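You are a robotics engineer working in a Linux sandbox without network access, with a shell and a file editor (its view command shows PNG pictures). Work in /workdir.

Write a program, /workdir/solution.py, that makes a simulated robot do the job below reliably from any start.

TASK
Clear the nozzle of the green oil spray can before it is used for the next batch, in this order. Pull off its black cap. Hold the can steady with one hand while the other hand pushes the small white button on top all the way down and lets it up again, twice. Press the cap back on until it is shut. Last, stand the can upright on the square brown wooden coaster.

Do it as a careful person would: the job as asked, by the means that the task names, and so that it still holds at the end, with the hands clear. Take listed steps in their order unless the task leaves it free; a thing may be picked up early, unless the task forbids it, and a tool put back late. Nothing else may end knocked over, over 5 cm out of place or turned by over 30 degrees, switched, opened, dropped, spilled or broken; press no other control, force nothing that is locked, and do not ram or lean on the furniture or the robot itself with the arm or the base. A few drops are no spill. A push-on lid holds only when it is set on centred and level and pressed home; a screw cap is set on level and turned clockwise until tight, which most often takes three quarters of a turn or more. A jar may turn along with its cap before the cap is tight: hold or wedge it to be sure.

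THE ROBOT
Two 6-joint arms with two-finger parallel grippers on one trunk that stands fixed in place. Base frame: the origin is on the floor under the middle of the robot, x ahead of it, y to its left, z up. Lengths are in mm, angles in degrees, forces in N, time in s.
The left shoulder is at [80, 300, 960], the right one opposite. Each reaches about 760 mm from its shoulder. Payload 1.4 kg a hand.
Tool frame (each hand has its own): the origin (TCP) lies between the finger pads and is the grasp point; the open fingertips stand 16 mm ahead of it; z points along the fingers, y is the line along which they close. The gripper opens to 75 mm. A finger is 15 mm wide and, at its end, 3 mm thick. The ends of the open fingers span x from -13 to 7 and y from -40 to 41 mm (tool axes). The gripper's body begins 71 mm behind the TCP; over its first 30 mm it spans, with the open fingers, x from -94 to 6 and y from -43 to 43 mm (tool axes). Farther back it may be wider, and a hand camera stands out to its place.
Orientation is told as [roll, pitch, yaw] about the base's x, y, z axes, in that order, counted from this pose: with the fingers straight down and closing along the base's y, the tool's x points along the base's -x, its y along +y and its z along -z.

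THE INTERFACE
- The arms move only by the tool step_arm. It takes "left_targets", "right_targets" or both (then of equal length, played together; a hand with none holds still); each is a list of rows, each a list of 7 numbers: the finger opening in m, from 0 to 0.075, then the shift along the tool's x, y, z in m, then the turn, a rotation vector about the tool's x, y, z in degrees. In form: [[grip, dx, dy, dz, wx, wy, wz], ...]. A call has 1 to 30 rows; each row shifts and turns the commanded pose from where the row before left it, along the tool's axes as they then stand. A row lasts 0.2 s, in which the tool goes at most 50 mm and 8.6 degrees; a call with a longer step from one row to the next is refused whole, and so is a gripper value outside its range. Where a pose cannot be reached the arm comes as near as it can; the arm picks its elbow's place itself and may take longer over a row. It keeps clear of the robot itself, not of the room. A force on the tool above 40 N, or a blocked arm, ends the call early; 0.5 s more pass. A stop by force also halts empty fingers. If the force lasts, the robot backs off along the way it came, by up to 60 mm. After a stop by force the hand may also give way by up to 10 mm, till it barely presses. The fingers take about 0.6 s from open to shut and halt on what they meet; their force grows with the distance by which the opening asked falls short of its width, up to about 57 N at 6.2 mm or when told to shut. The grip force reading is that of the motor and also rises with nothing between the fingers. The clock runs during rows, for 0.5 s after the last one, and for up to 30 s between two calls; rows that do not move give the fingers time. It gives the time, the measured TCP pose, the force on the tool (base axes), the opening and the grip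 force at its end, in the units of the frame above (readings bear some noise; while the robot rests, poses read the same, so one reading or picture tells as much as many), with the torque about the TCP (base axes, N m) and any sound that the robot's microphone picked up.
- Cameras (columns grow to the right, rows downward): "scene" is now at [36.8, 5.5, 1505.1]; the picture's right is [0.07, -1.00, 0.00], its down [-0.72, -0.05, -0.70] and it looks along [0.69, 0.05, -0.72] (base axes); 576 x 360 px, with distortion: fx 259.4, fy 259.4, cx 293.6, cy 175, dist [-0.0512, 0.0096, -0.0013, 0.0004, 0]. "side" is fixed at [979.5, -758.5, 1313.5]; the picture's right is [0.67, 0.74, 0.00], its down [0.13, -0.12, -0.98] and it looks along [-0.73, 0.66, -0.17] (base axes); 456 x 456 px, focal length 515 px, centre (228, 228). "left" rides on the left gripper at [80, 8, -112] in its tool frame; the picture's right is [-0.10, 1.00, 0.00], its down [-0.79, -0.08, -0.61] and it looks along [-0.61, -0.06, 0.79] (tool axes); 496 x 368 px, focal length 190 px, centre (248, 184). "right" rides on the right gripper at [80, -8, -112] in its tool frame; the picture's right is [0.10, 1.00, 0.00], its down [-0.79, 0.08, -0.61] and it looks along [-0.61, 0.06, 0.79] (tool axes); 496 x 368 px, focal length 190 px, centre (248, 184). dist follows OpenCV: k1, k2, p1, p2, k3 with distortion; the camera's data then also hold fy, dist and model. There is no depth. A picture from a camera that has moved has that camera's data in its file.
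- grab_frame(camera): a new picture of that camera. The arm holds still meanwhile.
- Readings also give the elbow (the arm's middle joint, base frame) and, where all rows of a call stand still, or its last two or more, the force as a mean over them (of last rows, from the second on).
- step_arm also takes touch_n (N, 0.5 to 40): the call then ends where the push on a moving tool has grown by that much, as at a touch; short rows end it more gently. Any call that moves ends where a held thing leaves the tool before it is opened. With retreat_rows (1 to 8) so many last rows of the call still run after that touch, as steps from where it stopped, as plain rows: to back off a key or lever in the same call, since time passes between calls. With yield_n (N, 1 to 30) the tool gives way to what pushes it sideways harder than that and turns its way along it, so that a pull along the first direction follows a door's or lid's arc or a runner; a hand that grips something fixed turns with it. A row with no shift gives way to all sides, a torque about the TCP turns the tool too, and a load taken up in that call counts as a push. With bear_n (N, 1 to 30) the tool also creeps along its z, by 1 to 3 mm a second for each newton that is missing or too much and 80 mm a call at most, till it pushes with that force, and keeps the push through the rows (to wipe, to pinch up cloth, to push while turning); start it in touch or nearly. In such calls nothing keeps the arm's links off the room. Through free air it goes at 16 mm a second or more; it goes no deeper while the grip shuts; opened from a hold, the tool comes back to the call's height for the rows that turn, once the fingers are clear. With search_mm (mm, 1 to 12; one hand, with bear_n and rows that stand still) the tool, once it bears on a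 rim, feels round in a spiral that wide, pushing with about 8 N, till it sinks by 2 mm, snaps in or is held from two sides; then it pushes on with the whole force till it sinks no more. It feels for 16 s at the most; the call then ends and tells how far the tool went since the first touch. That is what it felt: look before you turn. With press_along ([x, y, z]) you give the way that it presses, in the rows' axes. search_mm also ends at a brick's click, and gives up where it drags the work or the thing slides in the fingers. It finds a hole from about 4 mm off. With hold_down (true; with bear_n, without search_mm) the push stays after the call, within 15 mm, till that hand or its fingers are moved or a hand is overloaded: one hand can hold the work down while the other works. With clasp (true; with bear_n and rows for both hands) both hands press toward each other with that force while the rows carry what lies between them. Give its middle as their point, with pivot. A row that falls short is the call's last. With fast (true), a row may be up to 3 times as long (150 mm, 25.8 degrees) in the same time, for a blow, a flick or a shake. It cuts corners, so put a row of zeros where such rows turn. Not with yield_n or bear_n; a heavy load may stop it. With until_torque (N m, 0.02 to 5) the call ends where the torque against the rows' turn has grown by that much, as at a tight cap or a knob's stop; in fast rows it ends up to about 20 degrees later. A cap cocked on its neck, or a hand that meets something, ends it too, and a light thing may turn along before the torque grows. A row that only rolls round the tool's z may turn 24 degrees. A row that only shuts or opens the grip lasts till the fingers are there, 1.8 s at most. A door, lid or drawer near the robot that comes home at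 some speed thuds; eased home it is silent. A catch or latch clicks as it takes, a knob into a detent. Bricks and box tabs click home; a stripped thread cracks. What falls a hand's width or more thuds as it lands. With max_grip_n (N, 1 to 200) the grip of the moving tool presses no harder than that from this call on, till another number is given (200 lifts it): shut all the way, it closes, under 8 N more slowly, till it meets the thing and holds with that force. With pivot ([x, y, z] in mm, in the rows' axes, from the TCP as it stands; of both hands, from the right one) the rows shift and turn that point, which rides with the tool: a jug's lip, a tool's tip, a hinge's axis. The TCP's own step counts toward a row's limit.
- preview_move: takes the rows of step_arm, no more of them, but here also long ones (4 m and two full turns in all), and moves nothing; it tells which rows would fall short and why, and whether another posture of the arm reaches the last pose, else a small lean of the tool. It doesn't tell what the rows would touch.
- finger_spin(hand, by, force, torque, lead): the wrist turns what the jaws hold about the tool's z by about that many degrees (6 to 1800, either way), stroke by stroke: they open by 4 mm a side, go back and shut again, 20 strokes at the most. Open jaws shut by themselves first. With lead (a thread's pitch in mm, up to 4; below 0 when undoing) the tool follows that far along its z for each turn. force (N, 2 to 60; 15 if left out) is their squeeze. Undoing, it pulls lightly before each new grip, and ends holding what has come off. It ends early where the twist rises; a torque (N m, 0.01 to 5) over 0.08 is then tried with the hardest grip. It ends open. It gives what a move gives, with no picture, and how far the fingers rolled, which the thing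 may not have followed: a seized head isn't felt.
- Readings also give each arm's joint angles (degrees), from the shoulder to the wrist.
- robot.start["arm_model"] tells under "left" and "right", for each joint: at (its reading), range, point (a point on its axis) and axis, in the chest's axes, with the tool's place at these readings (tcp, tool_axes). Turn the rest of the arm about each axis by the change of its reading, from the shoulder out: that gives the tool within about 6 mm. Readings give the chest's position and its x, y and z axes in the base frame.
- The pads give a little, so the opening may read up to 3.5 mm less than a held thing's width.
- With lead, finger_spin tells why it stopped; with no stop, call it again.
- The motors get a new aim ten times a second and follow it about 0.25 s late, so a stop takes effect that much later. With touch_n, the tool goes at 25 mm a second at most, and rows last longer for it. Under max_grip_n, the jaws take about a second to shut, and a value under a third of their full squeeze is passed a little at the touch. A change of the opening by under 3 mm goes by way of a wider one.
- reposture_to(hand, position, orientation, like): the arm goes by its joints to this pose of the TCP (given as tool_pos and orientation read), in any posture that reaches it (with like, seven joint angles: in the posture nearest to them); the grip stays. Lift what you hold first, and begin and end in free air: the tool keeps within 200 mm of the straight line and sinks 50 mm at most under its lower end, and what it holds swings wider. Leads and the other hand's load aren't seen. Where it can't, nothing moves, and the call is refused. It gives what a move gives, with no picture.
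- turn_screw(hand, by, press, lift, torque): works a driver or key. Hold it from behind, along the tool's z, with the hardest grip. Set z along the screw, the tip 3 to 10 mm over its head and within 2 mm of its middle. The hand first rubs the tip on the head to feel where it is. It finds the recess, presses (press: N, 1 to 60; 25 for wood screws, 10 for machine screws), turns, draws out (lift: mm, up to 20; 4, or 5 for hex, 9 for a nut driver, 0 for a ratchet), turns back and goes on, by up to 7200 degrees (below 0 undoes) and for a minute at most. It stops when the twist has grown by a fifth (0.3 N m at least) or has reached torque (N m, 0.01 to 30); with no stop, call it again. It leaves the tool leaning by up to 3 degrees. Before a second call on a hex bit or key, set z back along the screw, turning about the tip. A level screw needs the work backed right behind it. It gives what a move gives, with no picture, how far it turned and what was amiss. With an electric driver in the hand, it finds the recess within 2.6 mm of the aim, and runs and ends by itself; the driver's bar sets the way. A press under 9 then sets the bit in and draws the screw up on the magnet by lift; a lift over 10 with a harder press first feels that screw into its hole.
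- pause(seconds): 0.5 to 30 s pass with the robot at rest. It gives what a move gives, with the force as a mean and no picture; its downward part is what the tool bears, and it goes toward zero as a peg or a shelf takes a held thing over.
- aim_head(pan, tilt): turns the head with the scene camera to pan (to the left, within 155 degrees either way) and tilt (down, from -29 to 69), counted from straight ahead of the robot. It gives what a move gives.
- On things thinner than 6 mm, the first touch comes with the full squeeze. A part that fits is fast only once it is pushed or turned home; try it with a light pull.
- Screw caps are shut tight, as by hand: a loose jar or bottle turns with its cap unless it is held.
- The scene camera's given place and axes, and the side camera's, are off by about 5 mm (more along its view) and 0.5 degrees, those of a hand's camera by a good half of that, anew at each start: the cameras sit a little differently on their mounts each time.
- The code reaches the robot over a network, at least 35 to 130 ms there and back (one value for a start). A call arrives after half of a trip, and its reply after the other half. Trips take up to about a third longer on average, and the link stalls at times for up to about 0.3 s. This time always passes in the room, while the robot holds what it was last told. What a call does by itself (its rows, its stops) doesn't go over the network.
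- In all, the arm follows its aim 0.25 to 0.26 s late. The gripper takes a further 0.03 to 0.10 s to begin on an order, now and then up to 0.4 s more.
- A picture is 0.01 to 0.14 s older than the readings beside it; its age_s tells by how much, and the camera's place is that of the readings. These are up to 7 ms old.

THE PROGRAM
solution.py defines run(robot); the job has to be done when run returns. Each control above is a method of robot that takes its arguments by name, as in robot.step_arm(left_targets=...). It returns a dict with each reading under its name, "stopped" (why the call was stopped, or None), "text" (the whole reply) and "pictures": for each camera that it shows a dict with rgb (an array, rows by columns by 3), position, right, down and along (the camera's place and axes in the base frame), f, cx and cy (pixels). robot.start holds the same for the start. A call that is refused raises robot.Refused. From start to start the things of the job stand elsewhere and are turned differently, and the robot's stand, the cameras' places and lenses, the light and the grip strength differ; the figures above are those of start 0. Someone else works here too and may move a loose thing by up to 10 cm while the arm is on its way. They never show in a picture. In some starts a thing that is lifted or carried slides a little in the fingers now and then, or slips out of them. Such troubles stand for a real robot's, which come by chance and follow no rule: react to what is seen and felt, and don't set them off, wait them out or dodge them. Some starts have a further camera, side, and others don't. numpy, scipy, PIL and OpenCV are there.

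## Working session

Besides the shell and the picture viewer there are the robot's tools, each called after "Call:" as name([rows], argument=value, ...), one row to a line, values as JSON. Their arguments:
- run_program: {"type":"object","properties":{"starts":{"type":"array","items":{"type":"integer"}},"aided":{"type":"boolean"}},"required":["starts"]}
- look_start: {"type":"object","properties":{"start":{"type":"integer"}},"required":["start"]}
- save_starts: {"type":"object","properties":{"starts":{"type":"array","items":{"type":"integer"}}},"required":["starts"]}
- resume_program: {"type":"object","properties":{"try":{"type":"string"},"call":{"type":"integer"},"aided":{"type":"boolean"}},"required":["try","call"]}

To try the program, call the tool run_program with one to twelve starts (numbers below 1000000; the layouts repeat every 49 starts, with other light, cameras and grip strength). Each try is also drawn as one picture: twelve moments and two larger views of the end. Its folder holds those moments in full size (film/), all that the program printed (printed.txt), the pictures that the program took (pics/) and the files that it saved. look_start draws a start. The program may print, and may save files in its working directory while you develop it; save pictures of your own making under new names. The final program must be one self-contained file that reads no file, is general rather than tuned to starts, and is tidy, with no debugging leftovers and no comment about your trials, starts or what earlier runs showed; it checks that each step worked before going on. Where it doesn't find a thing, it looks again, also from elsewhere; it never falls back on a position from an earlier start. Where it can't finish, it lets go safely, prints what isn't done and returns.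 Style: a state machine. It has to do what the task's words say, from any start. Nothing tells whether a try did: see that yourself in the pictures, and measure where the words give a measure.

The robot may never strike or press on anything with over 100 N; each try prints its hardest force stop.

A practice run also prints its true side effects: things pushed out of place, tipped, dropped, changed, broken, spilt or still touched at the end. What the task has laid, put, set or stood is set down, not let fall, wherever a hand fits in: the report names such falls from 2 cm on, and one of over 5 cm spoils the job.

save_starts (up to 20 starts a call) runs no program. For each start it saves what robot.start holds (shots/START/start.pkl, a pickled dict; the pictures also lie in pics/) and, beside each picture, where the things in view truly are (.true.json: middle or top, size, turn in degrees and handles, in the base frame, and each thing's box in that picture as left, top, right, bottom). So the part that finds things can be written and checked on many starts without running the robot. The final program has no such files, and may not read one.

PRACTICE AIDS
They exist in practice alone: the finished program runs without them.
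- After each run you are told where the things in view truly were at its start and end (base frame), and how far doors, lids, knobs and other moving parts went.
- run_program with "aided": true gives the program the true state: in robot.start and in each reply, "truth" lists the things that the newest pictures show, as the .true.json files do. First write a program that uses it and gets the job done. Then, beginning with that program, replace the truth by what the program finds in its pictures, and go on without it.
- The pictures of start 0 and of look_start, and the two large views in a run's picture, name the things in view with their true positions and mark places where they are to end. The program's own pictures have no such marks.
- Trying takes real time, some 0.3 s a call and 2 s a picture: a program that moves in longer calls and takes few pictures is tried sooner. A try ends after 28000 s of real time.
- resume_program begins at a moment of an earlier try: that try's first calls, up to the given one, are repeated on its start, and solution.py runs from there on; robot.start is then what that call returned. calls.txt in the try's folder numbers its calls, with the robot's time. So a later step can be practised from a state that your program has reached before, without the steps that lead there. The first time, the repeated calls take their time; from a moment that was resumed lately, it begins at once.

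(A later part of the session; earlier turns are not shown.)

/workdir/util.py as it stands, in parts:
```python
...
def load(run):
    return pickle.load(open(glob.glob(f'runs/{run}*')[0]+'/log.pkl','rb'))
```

View /tmp/m1.png

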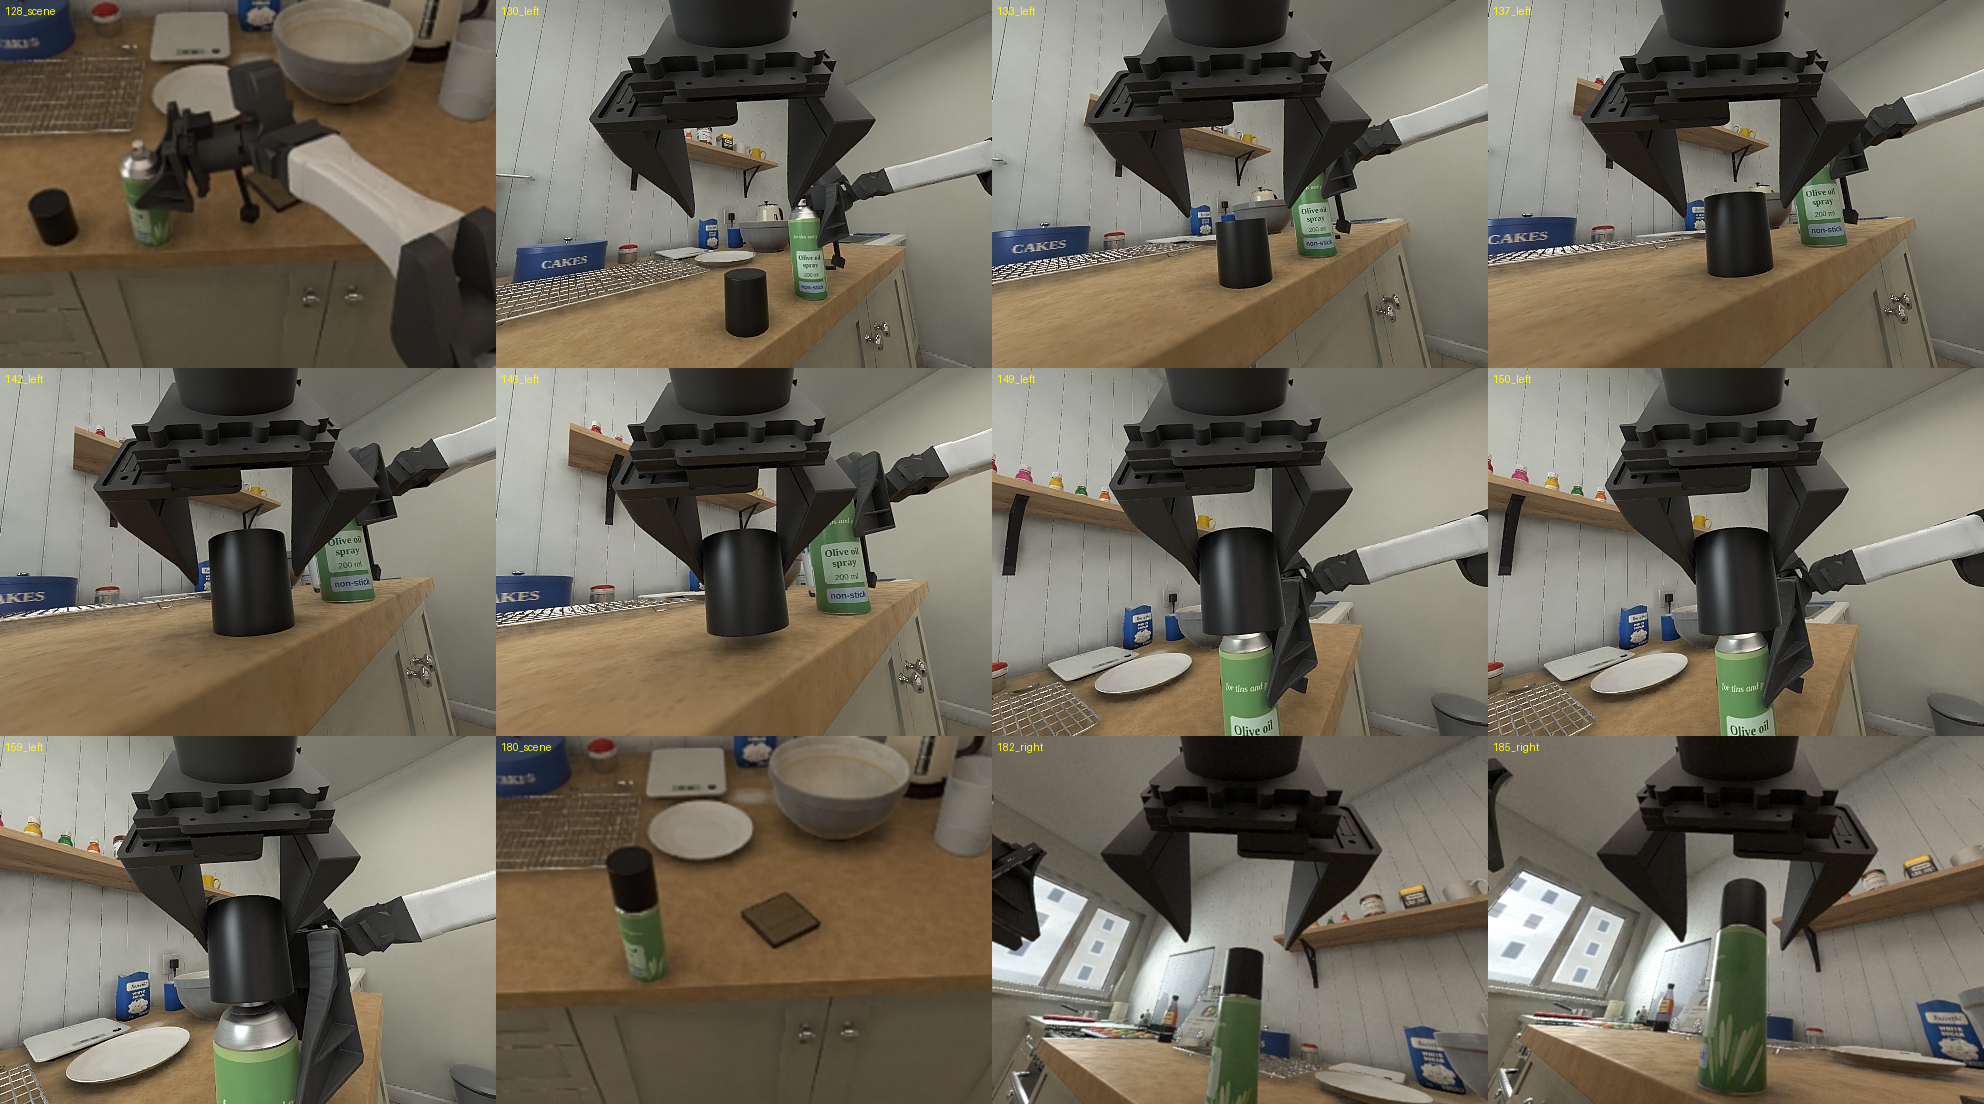

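View /tmp/m2.png

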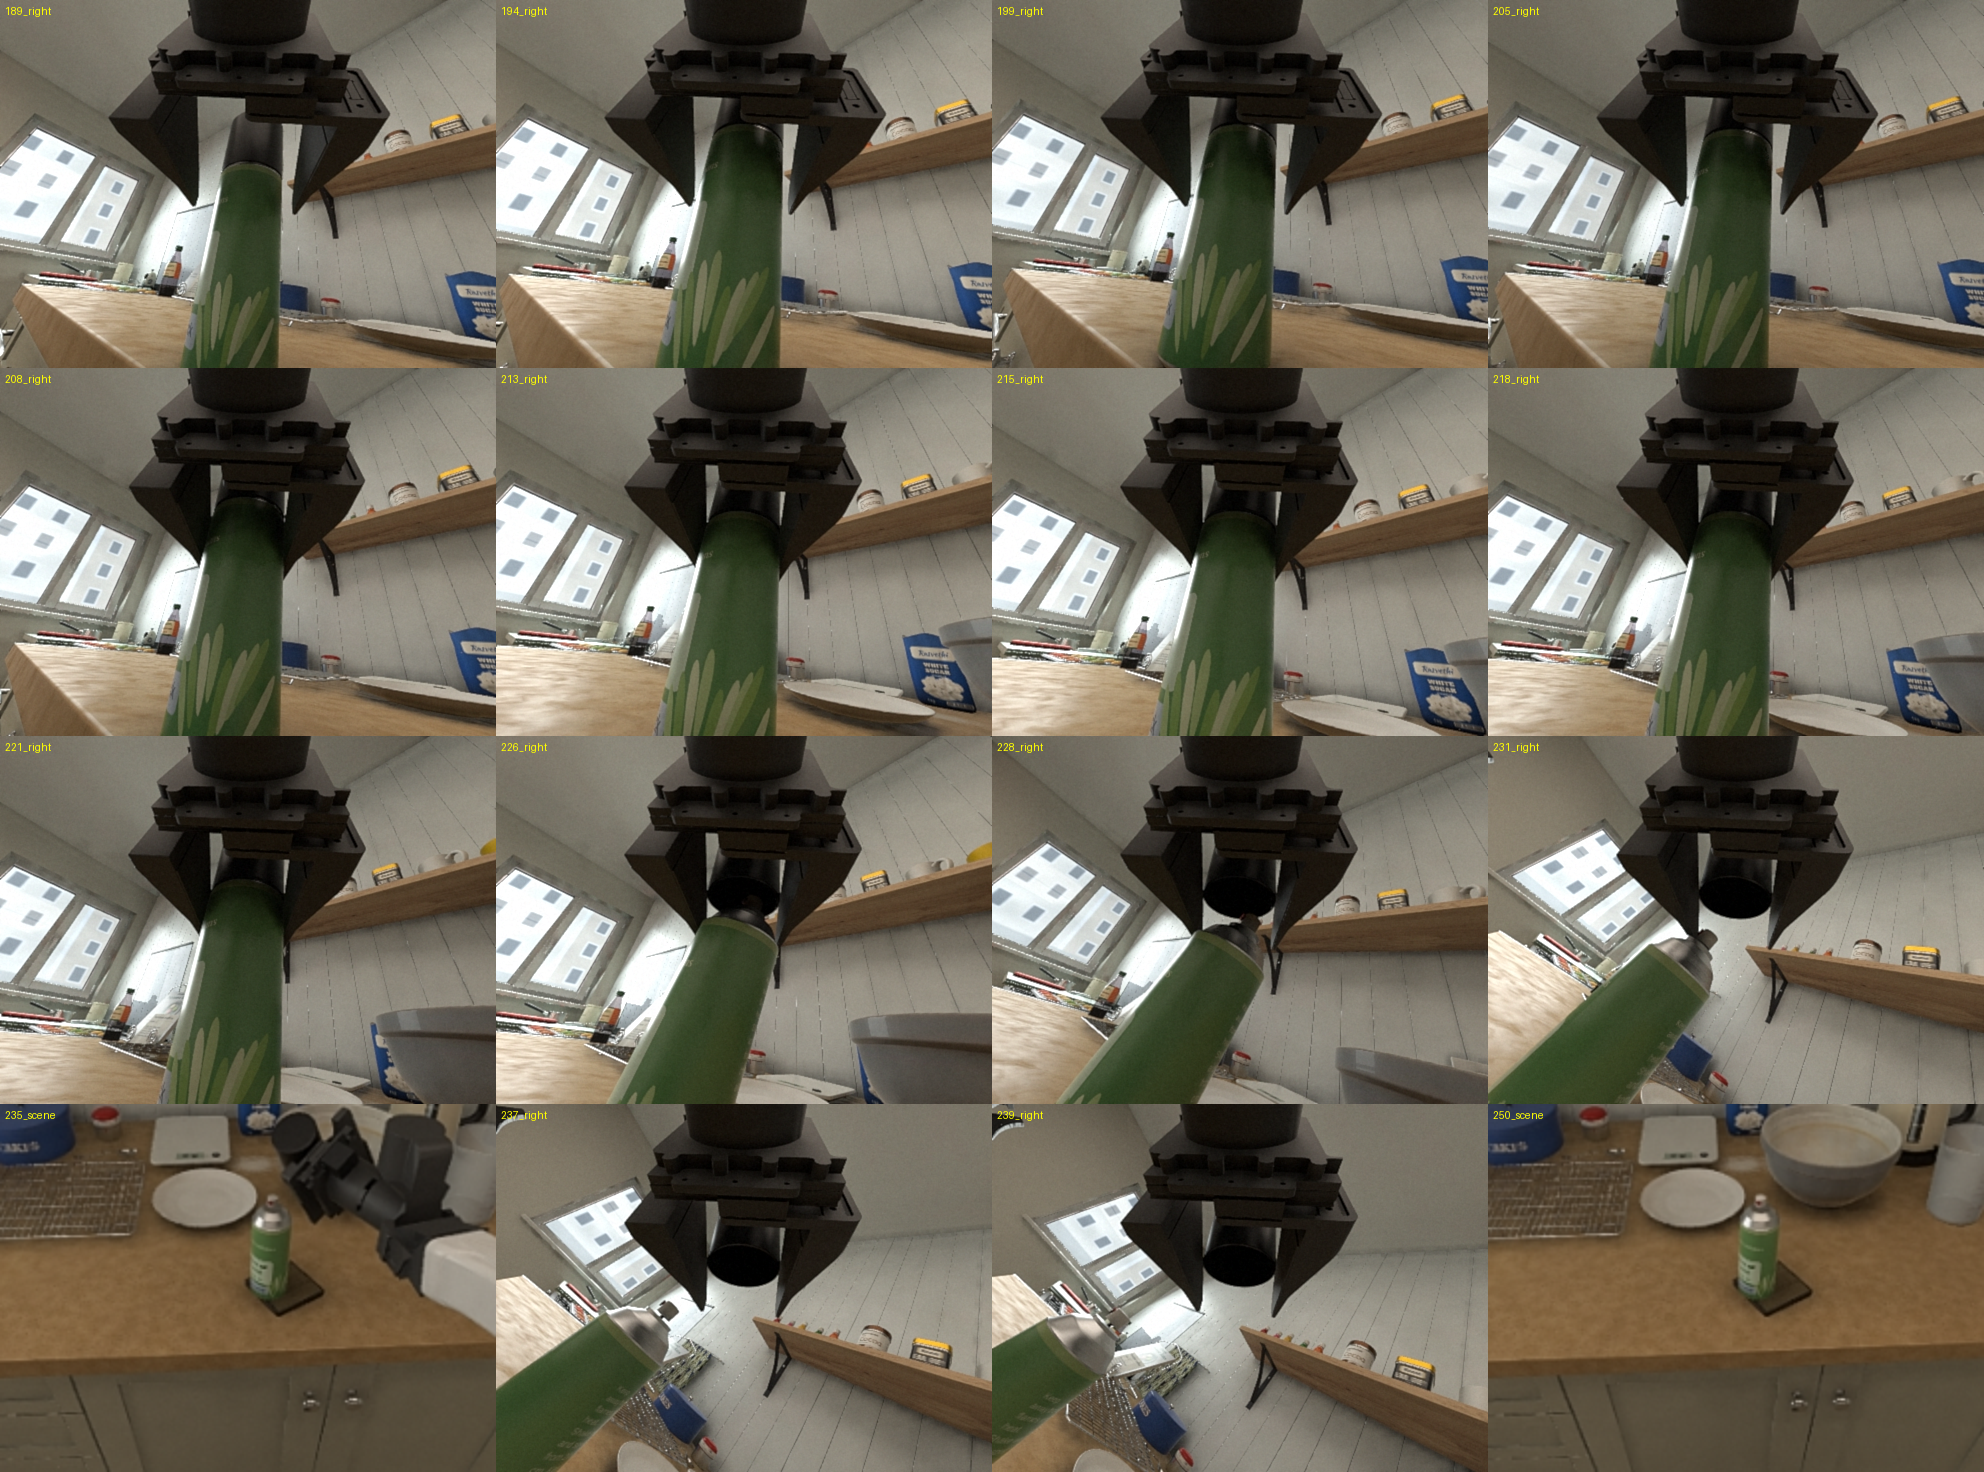

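```bash
cd /workdir && cat src/a_head.py src/c_arm.py; cat t52.py; cat src/z_dev.py
```

```text
"""Clear the nozzle of the oil spray can: cap off, two presses, cap on, can onto the coaster.

The right hand holds the can, the left hand works the cap and the button.
Lengths are in mm, angles in degrees, forces in N.
"""
from collections import namedtuple

import cv2
import numpy as np
from scipy.optimize import least_squares
from scipy.spatial.transform import Rotation

UP = np.array([0.0, 0.0, 1.0])
COUNTER_Z = 940.0

# The things. Heights on the can count from its foot.
CAN_RADIUS = 28.0
LABEL_TOP = 130.0
BAND_WIDTH = 6.0
CAP_RADIUS = 28.5
CAP_SEAT = 133.0
CAP_HEIGHT = 62.0
BUTTON_TOP = 167.0
COASTER_SIDE = 94.0
COASTER_HEIGHT = 9.0


# ---------------------------------------------------------------- geometry

def unit(v):
    return v / np.linalg.norm(v, axis=-1, keepdims=True)


def dot(a, b):
    return np.sum(a * b, axis=-1, keepdims=True)


def heading(azimuth):
    return np.array([np.cos(np.radians(azimuth)), np.sin(np.radians(azimuth)), 0.0])


def azimuth_of(v):
    return float(np.degrees(np.arctan2(v[1], v[0])))


def angle_between(a, b):
    return float(np.degrees(np.arccos(np.clip(unit(a) @ unit(b), -1, 1))))


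def turn(rotation_vector):
    return Rotation.from_rotvec(rotation_vector).as_matrix()


def turn_vector(matrix):
    return Rotation.from_matrix(matrix).as_rotvec()


def turn_onto(a, b):
    """The shortest turn that takes the unit vector a to b."""
    axis = np.cross(a, b)
    return turn(axis / max(np.linalg.norm(axis), 1e-12) * np.radians(angle_between(a, b)))


def side_axes(azimuth, pitch):
    """Tool axes with the fingers along the azimuth, pitched down, closing on the level."""
    z = heading(azimuth) * np.cos(np.radians(pitch)) - UP * np.sin(np.radians(pitch))
    y = heading(azimuth + 90)
    return np.column_stack([np.cross(y, z), y, z])


class Pose(namedtuple("Pose", "p R")):
    """Place and axes of a tool."""

    def shifted(self, shift):
        return Pose(self.p + shift, self.R)


class Axis(namedtuple("Axis", "foot up")):
    """A round thing: the middle of its foot and the way it points."""

    def at(self, height):
        return self.foot + height * self.up

    def seen_from(self, pose):
        return Axis(pose.R.T @ (self.foot - pose.p), pose.R.T @ self.up)

    def carried_by(self, pose):
        return Axis(pose.p + pose.R @ self.foot, pose.R @ self.up)


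# ---------------------------------------------------------------- arms

class Kinematics:
    """The six joints of one arm, from the robot's own model. Angles are in radians here."""

    JOINTS = [0, 1, 3, 4, 5, 6]
    STIFFNESS = np.array([80.0, 80.0, 80.0, 10.0, 10.0, 10.0])  # N m per radian
    USUAL = np.radians([0, 30, 80, 20, 90, 0])

    def __init__(self, model, chest):
        self.rest = np.radians(model["at"])[self.JOINTS]
        self.limits = np.radians(model["range"])[self.JOINTS]
        self.points = np.array(model["point"])[self.JOINTS] + chest
        self.axes = unit(np.array(model["axis"])[self.JOINTS])
        self.tool = Pose(np.array(model["tcp"]) + chest, turn(turn_vector(np.array(model["tool_axes"]).T)))
        self.base = self.points[0]

    def forward(self, joints):
        """The tool's pose, and its Jacobian (mm and radians)."""
        R, shift, axes, points = np.eye(3), np.zeros(3), [], []
        for point, axis, own in zip(self.points, self.axes, turn(self.axes * (joints - self.rest)[:, None])):
            axes.append(R @ axis)
            points.append(shift + R @ point)
            shift, R = shift + R @ (point - own @ point), R @ own
        pose = Pose(shift + R @ self.tool.p, R @ self.tool.R)
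        return pose, np.hstack([np.cross(axes, pose.p - np.array(points)), axes]).T

    def inverse(self, pose):
        """Joint angles for a pose, or None where it is out of reach."""
        joints, scale = self.USUAL.copy(), np.array([1, 1, 1, 200, 200, 200.0])
        for _ in range(40):
            reached, jacobian = self.forward(joints)
            miss = np.concatenate([pose.p - reached.p, turn_vector(pose.R @ reached.R.T)]) * scale
            if np.linalg.norm(miss) < 0.2:
                return joints
            jacobian = jacobian * scale[:, None]
            step = np.linalg.solve(jacobian.T @ jacobian + 20 * np.eye(6), jacobian.T @ miss)
            joints = np.clip(joints + step * min(1, 0.5 / np.abs(step).max()), *self.limits.T)
        return None

    def margin(self, pose):
        """Degrees left to the nearest joint limit or to the stretched elbow; -1 out of reach."""
        joints = self.inverse(pose)
        if joints is None:
            return -1.0
        room = np.degrees(np.minimum(joints - self.limits[:, 0], self.limits[:, 1] - joints))
        return float(min(room.min(), np.degrees(joints[2]) - 20))

    def straining(self, pose, force):
        """The pose to command so that the soft joints, held at the given pose, exert this force and torque."""
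        joints = self.inverse(pose)
        if joints is None or not np.any(force):
            return pose
        before, jacobian = self.forward(joints)
        after, _ = self.forward(joints + jacobian.T @ (force * [1e-3, 1e-3, 1e-3, 1, 1, 1]) / self.STIFFNESS)
        return Pose(pose.p + after.p - before.p, after.R @ before.R.T @ pose.R)

    def radial(self, place):
        return azimuth_of(place - self.base)


FAST, STEADY, SLOW = 28.0, 12.0, 6.0  # mm a row
OPEN = 75.0
GRIPPER_ROW = 250  # from this row on, a hand's camera sees its own gripper
NO_FORCE = np.zeros(6)
MOST_TRIM = np.array([8.0, 8.0, 20.0, *np.radians([2.5, 2.5, 2.5])])  # enough for sag and friction, too little to shove


def upward(newtons, torque=(0.0, 0.0, 0.0)):
    """A force along the upright, with a torque in N m."""
    return np.concatenate([newtons * UP, torque])


class Setback(Exception):
    """A step did not work out."""


class Hand:
    """Moves one tool to where it is to be read, allowing for the give of its joints."""

    def __init__(self, body, name):
        self.body, self.name = body, name
        start = body.robot.start
        self.arm = Kinematics(start["arm_model"][name], np.array(start["chest position"]))
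        self.grip = OPEN
        self.sync()

    @property
    def pose(self):
        reading = self.body.reading
        R = Rotation.from_euler("xyz", reading[self.name + "_orientation"], degrees=True).as_matrix()
        return Pose(np.array(reading[self.name + "_tool_pos"], float), R * [-1, 1, -1])

    @property
    def width(self):
        return self.body.reading[self.name + "_gripper_width"]

    @property
    def holding(self):
        return self.grip == 0 and 48 < self.width < 62

    def sync(self):
        """Takes the measured pose as the commanded one, as the robot does after a stop."""
        self.aim = self.command = self.pose
        self.trim, self.force = np.zeros(6), NO_FORCE

    def rows_to(self, pose):
        shift, spin = pose.p - self.command.p, turn_vector(self.command.R.T @ pose.R)
        count = int(max(np.linalg.norm(shift) / 48, np.linalg.norm(np.degrees(spin)) / 8.3)) + 1
        rows = [[self.grip / 1000, *((self.command.R @ turn(spin * k / count)).T @ shift / count / 1000),
                 *(np.degrees(spin) / count)] for k in range(count)]
        self.command = pose
        return rows

    def path(self, target=None, speed=FAST, force=None, trim=None, count=None):
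        """Rows that go straight to the target and change to the force given, starting and ending gently."""
        target = self.aim if target is None else target
        force = self.force if force is None else force
        trim = self.trim if trim is None else trim
        shift, spin = target.p - self.aim.p, turn_vector(target.R @ self.aim.R.T)
        count = count or 1 + int(max(np.linalg.norm(shift + trim[:3] - self.trim[:3]) / speed,
                                     np.linalg.norm(np.degrees(spin)) / (2 + speed / 9),
                                     np.linalg.norm(force - self.force) / 2))
        rows = []
        for share in (1 - np.cos(np.linspace(0, np.pi, count + 1)[1:])) / 2:
            offset = self.trim + share * (trim - self.trim)
            pose = Pose(self.aim.p + share * shift + offset[:3], turn(offset[3:]) @ turn(share * spin) @ self.aim.R)
            rows += self.rows_to(self.arm.straining(pose, self.force + share * (force - self.force)))
        self.aim, self.force, self.trim = target, force, trim
        return rows

    def still(self, count):
        return [[self.grip / 1000] + [0.0] * 6] * count

    def move(self, target=None, speed=FAST, force=None, trim=None):
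        self.body.play({self: self.path(target, speed, force, trim)})

    def settle(self, target, within):
        """Works off what the readings show to be missing."""
        for _ in range(3):
            miss = np.concatenate([target.p - self.pose.p, turn_vector(target.R @ self.pose.R.T)])
            if np.linalg.norm(miss[:3]) < within and np.linalg.norm(np.degrees(miss[3:])) < within * 0.7:
                break
            self.move(target, SLOW, trim=np.clip(self.trim + 0.9 * miss, -MOST_TRIM, MOST_TRIM))
        if np.linalg.norm(target.p - self.pose.p) > within + 9:
            raise Setback(f"the {self.name} hand does not get to its place")

    def reach(self, target, speed=FAST, force=None, within=1.5):
        far = np.linalg.norm(target.p - self.aim.p) > 150
        self.move(target, speed, force, trim=self.trim / 2 if far else None)
        self.settle(target, within)

    def pulse(self, peak, end):
        """Rows that raise the force to a peak, keep it a moment, and bring it down to the end value."""
        return self.path(force=peak, count=7) + self.still(2) + self.path(force=end, count=3)

    def relax(self):
        """Stops pushing, and stays where it is."""
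        self.move(self.pose, STEADY, force=NO_FORCE)

        self.grip = opening
        self.body.play({self: self.still(2)})

    def let_go(self):
        if self.grip != OPEN:
            self.relax()
            self.set_grip(OPEN)

    def step_toward(self, shift):
        """Shifts the tool by as much of this as its joints allow."""
        for share in (1.0, 0.75, 0.5, 0.25):
            if self.arm.margin(self.aim.shifted(share * shift)) > 3:
                return self.move(self.aim.shifted(share * shift), STEADY)

    def back_off(self, distance):
        self.step_toward(-distance * self.aim.R[:, 2])

    def look(self):
        view = self.body.look(self.name)
        view.hide_rows(GRIPPER_ROW)
        return view


class Body:
    """The robot's two hands, its cameras and its microphone."""

    def __init__(self, robot):
        self.robot, self.reading = robot, robot.start
        self.sounds = ""
        self.left, self.right = Hand(self, "left"), Hand(self, "right")

    def play(self, rows):
        """Plays each hand's rows together. A hand with fewer rows waits at its last."""
        length = max(map(len, rows.values()))
        rows = {hand: np.array(own + hand.still(length - len(own))).tolist() for hand, own in rows.items()}
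        for first in range(0, length, 30):
            reply = self.robot.step_arm(**{hand.name + "_targets": own[first:first + 30] for hand, own in rows.items()})
            self.reading = reply
            self.sounds += "".join(line for line in reply["text"].splitlines() if "heard" in line)
            if reply["stopped"] or "out of reach" in reply["text"]:
                short = max(np.linalg.norm(hand.aim.p - hand.pose.p) for hand in rows)
                for hand in rows:
                    hand.sync()
                if reply["stopped"] or short > 30:
                    raise Setback(reply["stopped"] or "a pose was out of reach")
                return

    def listen(self):
        """What has been heard since the last time of asking."""
        sounds, self.sounds = self.sounds, ""
        return sounds

    def look(self, camera):
        return View(self.robot.grab_frame(camera=camera)["pictures"][camera])

    def look_around(self):
        """Views of the counter from the head, turned another way for each."""
        for pan, tilt in ((-3, 47), (-18, 42), (15, 52)):
            if np.abs(np.subtract(self.reading["head pan, tilt"], (pan, tilt))).max() > 2:
                self.reading = self.robot.aim_head(pan=pan, tilt=tilt)
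            yield self.look("scene")

import json,sys,glob,numpy as np
from PIL import Image,ImageDraw
exec(open('solution.py').read())
np.set_printoptions(precision=0,suppress=True,linewidth=200)
def pic(f):
    p=json.load(open(f[:-4]+'.json'));p['rgb']=np.array(Image.open(f).convert('RGB'));return p
fs=sorted(glob.glob('runs/063_start570/pics/*_scene.png'))[1:]
W=Image.new('RGB',(400*4,300*((len(fs)+3)//4)))
for i,f in enumerate(fs):
    p=pic(f);v=View(p);c,q=find_coaster(v,np.array([459,-311,940.]));b,bq=find_can(v,False)
    print(f[-13:],c,round(q,2),b.foot,round(bq,2))
    u=v.project(np.array([459,-270,980.]));x0,y0=int(u[0])-100,int(u[1])-75
    im=Image.fromarray(p['rgb']).crop((x0,y0,x0+200,y0+150)).resize((400,300),Image.BICUBIC);d=ImageDraw.Draw(im)
    w=(v.project(c+9*UP)-[x0,y0])*2;d.ellipse((w[0]-3,w[1]-3,w[0]+3,w[1]+3),fill='red');d.text((4,4),f[-13:],fill='yellow')
    W.paste(im,(400*(i%4),300*(i//4)))
W.save('v/570.png')


# ---- development logging
import pickle as _pk, re as _re, traceback as _tb
np.set_printoptions(precision=1, suppress=True, linewidth=200)
_LOG = []
_OUT = open('dev.txt', 'w')
def _p(*a): print(*a, file=_OUT, flush=True)
_T = {}
class _Spy:
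    def __init__(s, r):
        s._r = r; s.start = r.start; s.Refused = r.Refused; s.last = r.start; s.n = 0; s.pic = None
    def __getattr__(s, name):
        def call(**kw):
            r = getattr(s._r, name)(**kw); s.n += 1
            if 'left_tool_pos' in r: s.last = r
            for t in r.get('truth') or []: _T[t['name']] = t
            for c, p in (r.get('pictures') or {}).items(): s.pic = (c, p)
            n = [l for l in r['text'].split('\n') if not l.startswith(('left_', 'right_', 'chest', 'head', 't:', 'left joints', 'right joints')) and l.strip()]
            if name == 'step_arm' and (n or r['stopped']): _p(f'  #{s.n}', r['stopped'], n)
            _LOG.append(('call', s.n, name, {k: v for k, v in r.items() if k not in ('pictures', 'text', 'arm_model')}, dict(_T)))
            return r
        return call
def _truth():
    return ' '.join(f"{k[-6:]}{[int(v) for v in _T[k]['centre']]}t{_T[k].get('tilt')}" for k in ('oil spray can', 'spray can cap', 'wooden coaster') if k in _T)
_run0 = run
def run(robot):
    spy = _Spy(robot)
    solve = RoundFit.solve
    def solve2(self):
        a, q = solve(self)
        _LOG.append(('fit', spy.n, spy.pic, dict(pieces=self.pieces, guess=tuple(self.guess), height=self.height, spread=self.spread, out=tuple(a), q=q, state=st[0], last={k: v for k, v in spy.last.items() if k not in ('pictures', 'text', 'arm_model')}), dict(_T)))
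        _p(f'  #{spy.n} fit', spy.pic[0], a.at(self.height), 'd', a.at(self.height) - self.guess.at(self.height), 'lean', np.degrees(a.up[:2]), f'q {q:.2f}')
        return a, q
    RoundFit.solve = solve2
    look = Body.look
    def look2(self, camera):
        v = look(self, camera)
        if camera == 'scene': _LOG.append(('scene', spy.n, spy.pic, dict(state=st[0]), dict(_T)))
        return v
    Body.look = look2
    play = Body.play
    def play2(self, rows, **k):
        try: return play(self, rows, **k)
        finally:
            for h in rows: _LOG.append(('move', spy.n, h.name, dict(aim=tuple(h.aim), pose=tuple(h.pose), force=h.force, trim=h.trim, state=st[0], w=h.width), dict(_T)))
    Body.play = play2
    check = Load.has_slid
    def check2(self):
        old = self.now; r = check(self)
        if r: _p('  SLID', self.now.at(self.height) - old.at(self.height), angle_between(self.now.up, old.up)); print(f'#{spy.n} slid {(self.now.at(self.height) - old.at(self.height))[0]:.0f}', end='; ')
        return r
    Load.has_slid = check2
    st = ['']
    def wrap(name):
        f = getattr(Job, name)
        def g(self, *a, **k):
            st[0] = name
            _p(f"#{spy.n} t={spy.last['t']:.0f} {name}", _truth())
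            try: return f(self, *a, **k)
            except Setback as e:
                _p('  SETBACK', e); print(f'#{spy.n}', name, end=' '); raise
        g.__name__ = name
        setattr(Job, name, g)
    src = _STATES
    for name in src: wrap(name)
    try: _run0(spy)
    except Exception: print(_tb.format_exc())
    finally:
        _p(f"#{spy.n} t={spy.last['t']:.0f} end", _truth())
        _pk.dump(_LOG, open('log.pkl', 'wb'))
```

```bash
cd /workdir && python -c "
import pickle,glob
s=pickle.load(open(sorted(glob.glob('shots/*/start.pkl'))[0],'rb'))
m=s['arm_model']['right']
print(m.keys() if isinstance(m,dict) else m)
import pprint; pprint.pprint(m)
"; cat src/b_vision.py
```

```text
dict_keys(['at', 'range', 'point', 'axis', 'slides', 'tcp', 'tool_axes'])
{'at': [-36.24, 1.36, 0.0, 90.73, 87.69, 89.68, -35.86],
 'axis': [[0.0, 0.0, 1.0],
          [0.5911, 0.8066, 0.0],
          [0.0, 0.0, 0.0],
          [0.5911, 0.8066, 0.0],
          [0.5911, 0.8066, 0.0],
          [-0.8066, 0.5911, -0.0039],
          [0.0064, 0.0022, -1.0]],
 'point': [[60.0, -300.0, -40.9],
           [76.1, -311.8, 0.0],
           [76.1, -311.8, 0.0],
           [81.2, -315.5, 263.9],
           [280.4, -461.5, 315.0],
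           [312.5, -485.1, 241.1],
           [280.9, -461.6, 205.7]],
 'range': [[-148.0, 173.0],
           [-88.0, 118.0],
           [0.0, 0.0],
           [2.0, 175.0],
           [-88.0, 88.0],
           [2.0, 178.0],
           [-118.0, 118.0]],
 'slides': [False, False, False, False, False, False, False],
 'tcp': [237.7, -461.1, 74.4],
 'tool_axes': [[-1.0, 0.0065, -0.0064],
               [0.0065, 1.0, 0.0022],
               [0.0064, 0.0022, -1.0]]}

# ---------------------------------------------------------------- vision

# Kinds of edge: the label's side, its top, the foot of its pale top band, the cap's outline.
LABEL, RIM, BAND, DARK = range(4)
Outline = namedtuple("Outline", "points normals kinds parts")


class View:
    """A picture with its camera, evened out for brightness and colour cast."""

    def __init__(self, picture):
        self.origin = np.array(picture["position"], float)
        self.axes = np.array([picture["right"], picture["down"], picture["along"]], float)
        self.focal = np.array([picture["f"], picture.get("fy", picture["f"])])
        self.centre = np.array([picture["cx"], picture["cy"]]) - 0.5
        self.dist = picture.get("dist", (0.0,) * 5)
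        rgb = cv2.GaussianBlur(self.with_green_restored(picture["rgb"].astype(np.float32)), (0, 0), 0.6)
        bright = np.percentile(rgb.mean(2), 70)
        red, green, blue = np.moveaxis(np.log(rgb * (120 / bright) + 10), 2, 0)
        light, over_red, over_blue = (red + green + blue) / 3, green - red, green - blue
        grey = self.grey_pixels(light, over_blue - over_red, over_blue + over_red)
        over_red, over_blue = over_red - np.median(over_red[grey]), over_blue - np.median(over_blue[grey])
        greenness = np.clip((over_red - 0.03) / 0.08, 0, 1) * np.clip((over_blue - 0.1) / 0.12, 0, 1)
        self.maps = np.dstack([light, over_red, over_blue, greenness]).astype(np.float32)

    @staticmethod
    def with_green_restored(rgb):
        """Bright light burns out the label's green first, and so pales it. This puts some of it back."""
        burnt = np.clip((rgb[..., 1] - 240) / 12, 0, 1)
        rgb[..., 1] += burnt * np.clip(rgb[..., 1] - rgb[..., ::2].max(2) - 5, 0, 35)
        return rgb

    @staticmethod
    def grey_pixels(light, warmth, green):
        """Walls and crockery: bright, less green than the can, and colder than the wood without being blue."""
        chosen = light >= np.median(light)
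        chosen &= green <= np.percentile(green[chosen], 60)
        cold, warm = np.percentile(warmth[chosen], (10, 45))
        return chosen & (warmth >= cold) & (warmth <= warm)

    def hide_rows(self, first):
        self.maps[first:] = np.nan

    def project(self, points):
        local = (points - self.origin) @ self.axes.T
        depth = np.maximum(local[..., 2], 1.0)
        x, y = local[..., 0] / depth, local[..., 1] / depth
        k1, k2, p1, p2, k3 = self.dist
        r = np.minimum(x * x + y * y, 4.0)
        gain = 1 + r * (k1 + r * (k2 + r * k3))
        bent = (x * gain + 2 * p1 * x * y + p2 * (r + 2 * x * x),
                y * gain + 2 * p2 * x * y + p1 * (r + 2 * y * y))
        return np.stack(bent, -1) * self.focal + self.centre

    def sample(self, points):
        """Light, green over red, green over blue and greenness at these points; NaN outside the picture."""
        pixels = self.project(points).astype(np.float32)
        count = pixels.size // 2
        flat = np.resize(pixels, (count // 256 + 1, 256, 2))
        values = cv2.remap(self.maps, flat, None, cv2.INTER_LINEAR,
                           borderMode=cv2.BORDER_CONSTANT, borderValue=(np.nan,) * 4)
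        return np.moveaxis(values.reshape(-1, 4)[:count].reshape(pixels.shape[:-1] + (4,)), -1, 0)


def outline(view, foot, up, pieces):
    """Points on the outline of round things (N feet and axes), with normals one pixel long.

    A piece is (shape, kind, radius, low, high). The shape "sides" gives both edges from low to high;
    "top" and "bottom" give the outermost arc of an end, "ring" the near arc.
    """
    foot, up = foot[:, None], up[:, None]
    to_camera = view.origin - foot
    camera_height = dot(to_camera, up)
    across = to_camera - camera_height * up
    distance = np.linalg.norm(across, axis=-1, keepdims=True)
    near = across / distance
    side = np.cross(up, near)
    points, normals, kinds, parts = [], [], [], []
    for shape, kind, radius, low, high in pieces:
        grazing = np.arccos(np.minimum(radius / distance, 1.0))
        if shape == "sides":
            heights = np.linspace(low, high, max(4, int((high - low) / 4)))[None, :, None]
            edges = [(sign * grazing, heights) for sign in (-1, 1)]
        else:
            spread = np.linspace(-0.85, 0.85, 14)[None, :, None]
            far = {"top": camera_height > high, "bottom": camera_height < high, "ring": False}[shape]
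            edges = [(np.where(far, np.pi + spread * (np.pi - grazing), spread * grazing), high)]
        for angle, height in edges:
            radial = np.cos(angle) * near + np.sin(angle) * side
            point = foot + height * up + radius * radial
            ray = point - view.origin
            if shape == "sides":
                normal = np.broadcast_to(radial, point.shape)
            else:
                normal = unit(np.cross(np.cross(up, radial), ray))
                normal = normal * np.sign(dot(normal, up)) * (-1 if shape == "bottom" else 1)
            points.append(point)
            normals.append(normal * (ray @ view.axes[2])[..., None] / view.focal[0])
            kinds += [kind] * point.shape[1]
            parts += [len(points) - 1] * point.shape[1]
    return Outline(np.concatenate(points, 1), np.concatenate(normals, 1), np.array(kinds), np.array(parts))


def edge_step(view, points, normals, kinds, reach):
    """How strongly the colour changes across outline points, in the way their kind calls for."""
    light, over_red, over_blue, _ = view.sample(points - reach * normals) - view.sample(points + reach * normals)
    any_step = np.sqrt((light / 0.25) ** 2 + (over_red / 0.15) ** 2 + (over_blue / 0.2) ** 2)
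    choices = [any_step, over_blue / 0.25, over_red / 0.15, np.maximum(-light / 0.35, 0.3 * any_step)]
    return np.nan_to_num(np.choose(kinds, choices))


def edge_score(view, line, reach):
    """For each outline point, how well the picture bears it out (about 1 at best)."""
    points, normals, kinds = line.points, line.normals, line.kinds
    ray = unit(points - view.origin)
    across = np.tanh(edge_step(view, points, normals, kinds, reach))
    along = np.tanh(np.abs(edge_step(view, points, np.cross(ray, normals), kinds, reach)))
    outside = np.nan_to_num(view.sample(points + (reach + 1.5) * normals))
    inside = np.nan_to_num(view.sample(points - (reach + 1.5) * normals))
    black = np.clip((4.7 - inside[0]) / 0.7, 0, 1) * (1 - inside[3]) * (inside[0] > 0)
    fitting = np.choose(kinds, [0.85 + 0.15 * inside[3], inside[3] * 0.5 + 0.5, inside[3], 0.6 + 0.4 * black])
    return (across - 0.6 * along) * fitting - 0.8 * outside[3] * (kinds != BAND)


CAN_BODY = [("sides", LABEL, CAN_RADIUS, 12, LABEL_TOP - 2), ("ring", RIM, CAN_RADIUS, 0, LABEL_TOP),
            ("ring", BAND, CAN_RADIUS, 0, LABEL_TOP - BAND_WIDTH)]
CAPPED_CAN = CAN_BODY + [("sides", DARK, CAP_RADIUS, CAP_SEAT + 4, CAP_SEAT + CAP_HEIGHT - 4),
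                         ("top", DARK, CAP_RADIUS - 1, 0, CAP_SEAT + CAP_HEIGHT)]
LOOSE_CAP = [("sides", DARK, CAP_RADIUS, 3, CAP_HEIGHT - 4), ("top", DARK, CAP_RADIUS - 1, 0, CAP_HEIGHT),
             ("bottom", DARK, CAP_RADIUS, 0, 0)]


class RoundFit:
    """Fits a round thing's outline in one view, about a guess.

    The five unknowns are the shift of its axis point at the given height, and its lean.
    """

    def __init__(self, view, pieces, guess, height, spread, most_lean):
        self.view, self.pieces, self.height, self.most_lean = view, pieces, height, most_lean
        self.spread = np.array([spread[0], spread[0], spread[1]] + [np.radians(spread[2])] * 2)
        self.guess, self.frame = guess, turn_onto(UP, guess.up)

    def axes(self, values):
        real = np.atleast_2d(values) * self.spread
        up = unit(np.column_stack([real[:, 3:], np.ones(len(real))])) @ self.frame.T
        return self.guess.at(self.height) + real[:, :3] @ self.frame.T - self.height * up, up

    def line(self, values):
        return outline(self.view, *self.axes(values), self.pieces)

    def values_of(self, foot, up):
        lean = up @ self.frame
        shift = (foot + self.height * up - self.guess.at(self.height)) @ self.frame
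        return np.column_stack([shift, lean[:, :2] / lean[:, 2:]]) / self.spread

    def score(self, cloud, reach):
        too_steep = self.axes(cloud)[1][:, 2] < np.cos(np.radians(self.most_lean))
        return edge_score(self.view, self.line(cloud), reach).mean(1) - 0.003 * np.sum(cloud ** 2, -1) - too_steep

    def side_planes(self, sign):
        """Normals of the planes through the camera and the best straight edges near one side of the guess."""
        sides = [piece for piece in self.pieces if piece[0] == "sides"]
        line = outline(self.view, self.guess.foot[None], self.guess.up[None], sides)
        chosen = line.parts % 2 == (sign > 0)
        points, normals = line.points[0, chosen], line.normals[0, chosen]
        pixel = np.linalg.norm(normals, axis=1, keepdims=True)
        step, normals = np.median(pixel) / 2, normals / pixel
        count = int(min(3 * self.spread[0], 40) / step)
        offsets = np.arange(-count, count + 1) * step
        beside = Outline(points + offsets[:, None, None] * normals, normals * pixel, line.kinds[chosen], None)
        table = edge_score(self.view, beside, 1.2)
        ends = np.arange(len(offsets))
        share = (points - points[0]) @ self.guess.up / ((points[-1] - points[0]) @ self.guess.up)
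        sums = sum(table[np.rint(ends[:, None] * (1 - t) + ends * t).astype(int), k] for k, t in enumerate(share))
        lean = (offsets[:, None] - offsets) / np.linalg.norm(points[-1] - points[0]) / self.spread[3]
        sums = (sums / len(share) - 0.008 * lean ** 2).astype(np.float32)
        low, high = np.nonzero(sums == cv2.dilate(sums, np.ones((5, 5))))
        best = np.argsort(-sums[low, high])[:14]
        inward = (sides[0][2] - sides[-1][2]) * normals[-1]
        planes = unit(np.cross(points[0] + offsets[low[best], None] * normals[0] - self.view.origin,
                               points[-1] + inward + offsets[high[best], None] * normals[-1] - self.view.origin))
        return planes * np.sign(planes @ normals[0])[:, None]

    def side_pairs(self):
        """The axes that pairs of straight edges call for, each at several heights."""
        first, second = self.side_planes(-1), self.side_planes(1)
        first, second = np.repeat(first, len(second), 0), np.tile(second, (len(first), 1))
        up = unit(np.cross(first, second) + 1e-9)
        up *= np.sign(up @ self.guess.up)[:, None]
        on_axis = self.view.origin - self.pieces[0][2] * (first + second) / np.maximum(1 + dot(first, second), 1e-3)
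        foot = on_axis + (dot(self.guess.at(self.height) - on_axis, up) - self.height) * up
        values = self.values_of(foot, up)
        values = values[np.argsort(np.sum(values ** 2, 1))[:100]]
        heights = np.outer(np.linspace(-2.5, 2.5, 31), [0, 0, 1, 0, 0])
        return (values[:, None] + heights).reshape(-1, 5)

    def narrow(self, cloud, reaches):
        """A shrinking random search for the outline that the picture bears out best."""
        random = np.random.default_rng(0)
        for reach in reaches:
            best = cloud[np.argsort(-self.score(cloud, reach))[:20]]
            steps = random.multivariate_normal(np.zeros(5), np.cov(best.T) + 1e-3 * np.eye(5), 400)
            cloud = np.vstack([best, best[random.integers(0, 20, 400)] + steps * random.uniform(0.1, 1.0, (400, 1))])
        return cloud[0]

    def search(self):
        scattered = np.random.default_rng(0).normal(size=(1500, 5))
        found = np.array([self.narrow(scattered, (5, 4, 3, 2, 1.5, 1.2, 1.2)),
                          self.narrow(self.side_pairs(), (1.5, 1.2, 1.2, 1.2))])
        return found[self.score(found, 1.2).argmax()]

    def refine(self, values):
        """Pulls the outline onto the steepest edge next to each of its points."""
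        offsets = np.arange(-2.0, 2.01, 0.2)
        for _ in range(2):
            line = self.line(values)
            points, normals = line.points[0], line.normals[0]
            beside = points + offsets[:, None, None] * normals
            peak = edge_step(self.view, beside, normals, line.kinds, 0.8).argmax(0)
            edge = points + offsets[peak, None] * normals
            weight = np.sqrt(np.clip(edge_score(self.view, line._replace(points=edge[None]), 1.2)[0], 0, 1))
            weight *= (peak > 0) & (peak < len(offsets) - 1)

            def misses(trial):
                off = dot(self.line(trial).points[0] - edge, normals)[:, 0] / dot(normals, normals)[:, 0]
                soft = np.sign(off) * np.sqrt(np.log1p((off / 0.5) ** 2))
                return np.concatenate([1.2 * weight * soft, trial])

            values = least_squares(misses, values, max_nfev=12).x
        return values

    def solve(self):
        """The axis found, and how well the picture bears out the part of its outline that is in view."""
        rough = self.search()
        values = self.refine(rough)
        if self.score(values, 1.2)[0] < 0.92 * self.score(rough, 1.2)[0]:
            values = rough
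        line = self.line(values)
        each = edge_score(self.view, line, 1.5)[0]
        foot, up = self.axes(values)
        in_view = np.isfinite(self.view.sample(line.points)[0, 0])
        return Axis(foot[0], up[0]), float(each.sum() / max(in_view.sum(), 30))


def counter_grid(x_range, y_range, step, height=COUNTER_Z):
    x, y = np.meshgrid(np.arange(*x_range, step), np.arange(*y_range, step), indexing="ij")
    return np.dstack([x, y, np.full(x.shape, height)])


def best_upright(view, pieces, feet, body):
    """Of the given places on the counter, where an upright round thing fits best, and how well.

    body(feet) tells how much the thing's inside looks the part there, from 0 to 1.
    """
    feet = feet[np.argsort(-body(feet))[:1500]]
    for step, reach in ((1.5, 2.0), (0.5, 1.2), (0.0, 1.2)):
        line = outline(view, feet, np.tile(UP, (len(feet), 1)), pieces)
        score = edge_score(view, line, reach).mean(1) * np.minimum(2 * body(feet), 1)
        best = feet[score.argmax()]
        feet = best + step * counter_grid((-5, 6), (-5, 6), 1, 0).reshape(-1, 3)
    return Axis(best, UP), float(score.max())


def front_face(view, feet, radius, heights):
    """The maps on the side of upright round things that faces the camera."""
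    near = unit((view.origin - feet) * [1, 1, 0])
    side = np.cross(UP, near)
    points = [feet + radius * (np.cos(a) * near + np.sin(a) * side) + h * UP for a in (-0.7, 0, 0.7) for h in heights]
    return np.nan_to_num(view.sample(np.stack(points, 1)))


def blackness(maps):
    return np.mean(np.clip((4.3 - maps[0]) / 0.6, 0, 1) * (maps[0] > 0) * (1 - maps[3]), 1)


def black_top(view, feet):
    return blackness(front_face(view, feet, CAP_RADIUS, (145, 165, 185)))


def find_can(view, capped, stand=COUNTER_Z):
    """The can standing on the counter: a green body, under a black top if it is capped."""
    def body(feet):
        green = front_face(view, feet, CAN_RADIUS, (50, 70, 90, 105, 118))[3].mean(1)
        return green * black_top(view, feet) if capped else green

    pieces = (CAPPED_CAN if capped else CAN_BODY) + [("bottom", LABEL, CAN_RADIUS, 0, 0)]
    return best_upright(view, pieces, counter_grid((300, 900), (-560, 560), 4, stand).reshape(-1, 3), body)


def find_cap(view, near):
    """The cap standing on the counter, within 15 cm of a place."""
    def body(feet):
        return blackness(front_face(view, feet, CAP_RADIUS, (8, 22, 38, 54)))

    feet = counter_grid((near[0] - 150, near[0] + 150), (near[1] - 150, near[1] + 150), 3).reshape(-1, 3)
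    return best_upright(view, LOOSE_CAP, feet, body)


def square_score(view, middles, yaws, reach):
    """How well the dark rim of a dull brown square shows against the wood of the counter, lit or in its shadow."""
    angles = np.radians(yaws[:, None] + [0, 90, 180, 270])
    out = np.dstack([np.cos(angles), np.sin(angles), 0 * angles])[:, :, None]
    rim = middles[:, None, None] + out * COASTER_SIDE / 2 + np.cross(UP, out) * np.linspace(-38, 38, 9)[:, None]
    facing = dot(out, view.origin - rim) > 0
    top = rim + UP * COASTER_HEIGHT
    around = view.sample(np.where(facing, rim, top) + reach * out)
    line = view.sample(np.where(facing, (rim + top) / 2, top) - (reach - 3) * out)
    face = view.sample(top - (reach + 5) * out)
    wood, dull = around[2] - around[1], face[2] - face[1]
    lighter_or_warmer = np.clip(np.maximum((around[0] - face[0]) / 0.15 + 0.3, (wood - dull) / 0.08), 0, 1)
    step = np.tanh((around[0] - line[0]) / 0.6) * lighter_or_warmer
    valley = 0.6 + 0.4 * np.tanh((face[0] - line[0]) / 0.2)
    brown = np.clip((dull - 0.05) / 0.1, 0, 1) * np.clip((wood - 0.15) / 0.12, 0, 1)
    return np.nan_to_num(step * valley * brown * (1 - face[3])).mean((1, 2))


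def find_coaster(view, can):
    """The middle of the square brown coaster, and how well it shows. The can may stand on it."""
    feet = counter_grid((300, 900), (-560, 400), 6).reshape(-1, 3)
    face = view.sample(feet[:, None] + counter_grid((-24, 25), (-24, 25), 24, COASTER_HEIGHT).reshape(-1, 3))
    ring = view.sample(feet[:, None] + np.array([78 * heading(a) for a in range(0, 360, 30)]))
    darker = np.nan_to_num(np.median(ring[0], 1) - face[0].mean(1) - face[0].std(1))
    brown = np.clip(np.nan_to_num(face[2] - face[1] - 0.05) / 0.1, 0, 1).mean(1)
    feet = np.vstack([feet[np.argsort(-np.minimum(darker, 0.4) * brown)[:500]],
                      feet[np.linalg.norm((feet - can)[:, :2], axis=1) < 75]])
    middles, yaws = np.repeat(feet, 15, 0), np.tile(np.arange(0, 90, 6.0), len(feet))
    nudges = np.stack(np.meshgrid(*[np.arange(-2, 3)] * 3), -1).reshape(-1, 3)
    for step, reach, keep in ((2.0, 6, 20), (0.7, 4, 2), (0.0, 4, 1)):
        score = square_score(view, middles, yaws, reach)
        best = np.argsort(-score)[:keep]
        middles = (middles[best, None] + step * nudges * [1, 1, 0]).reshape(-1, 3)
        yaws = (yaws[best, None] + step * nudges[:, 2]).ravel()
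    return middles[0], float(score.max())


def find_edge(view):
    """The x of the counter's front edge: where its wood colour begins."""
    maps = view.sample(counter_grid((250, 700), (-200, 260), 2))
    woody = np.nan_to_num(np.clip(-maps[1], 0, 0.3) + 0.5 * np.clip(maps[2], 0, 0.6)) * (maps[0] > 3.6)
    profile = np.median(woody, 1)
    rise = [profile[k:k + 25].mean() - profile[k - 10:k].mean() for k in range(10, len(profile) - 25)]
    return 250 + 2.0 * (10 + int(np.argmax(rise))), float(max(rise))
```

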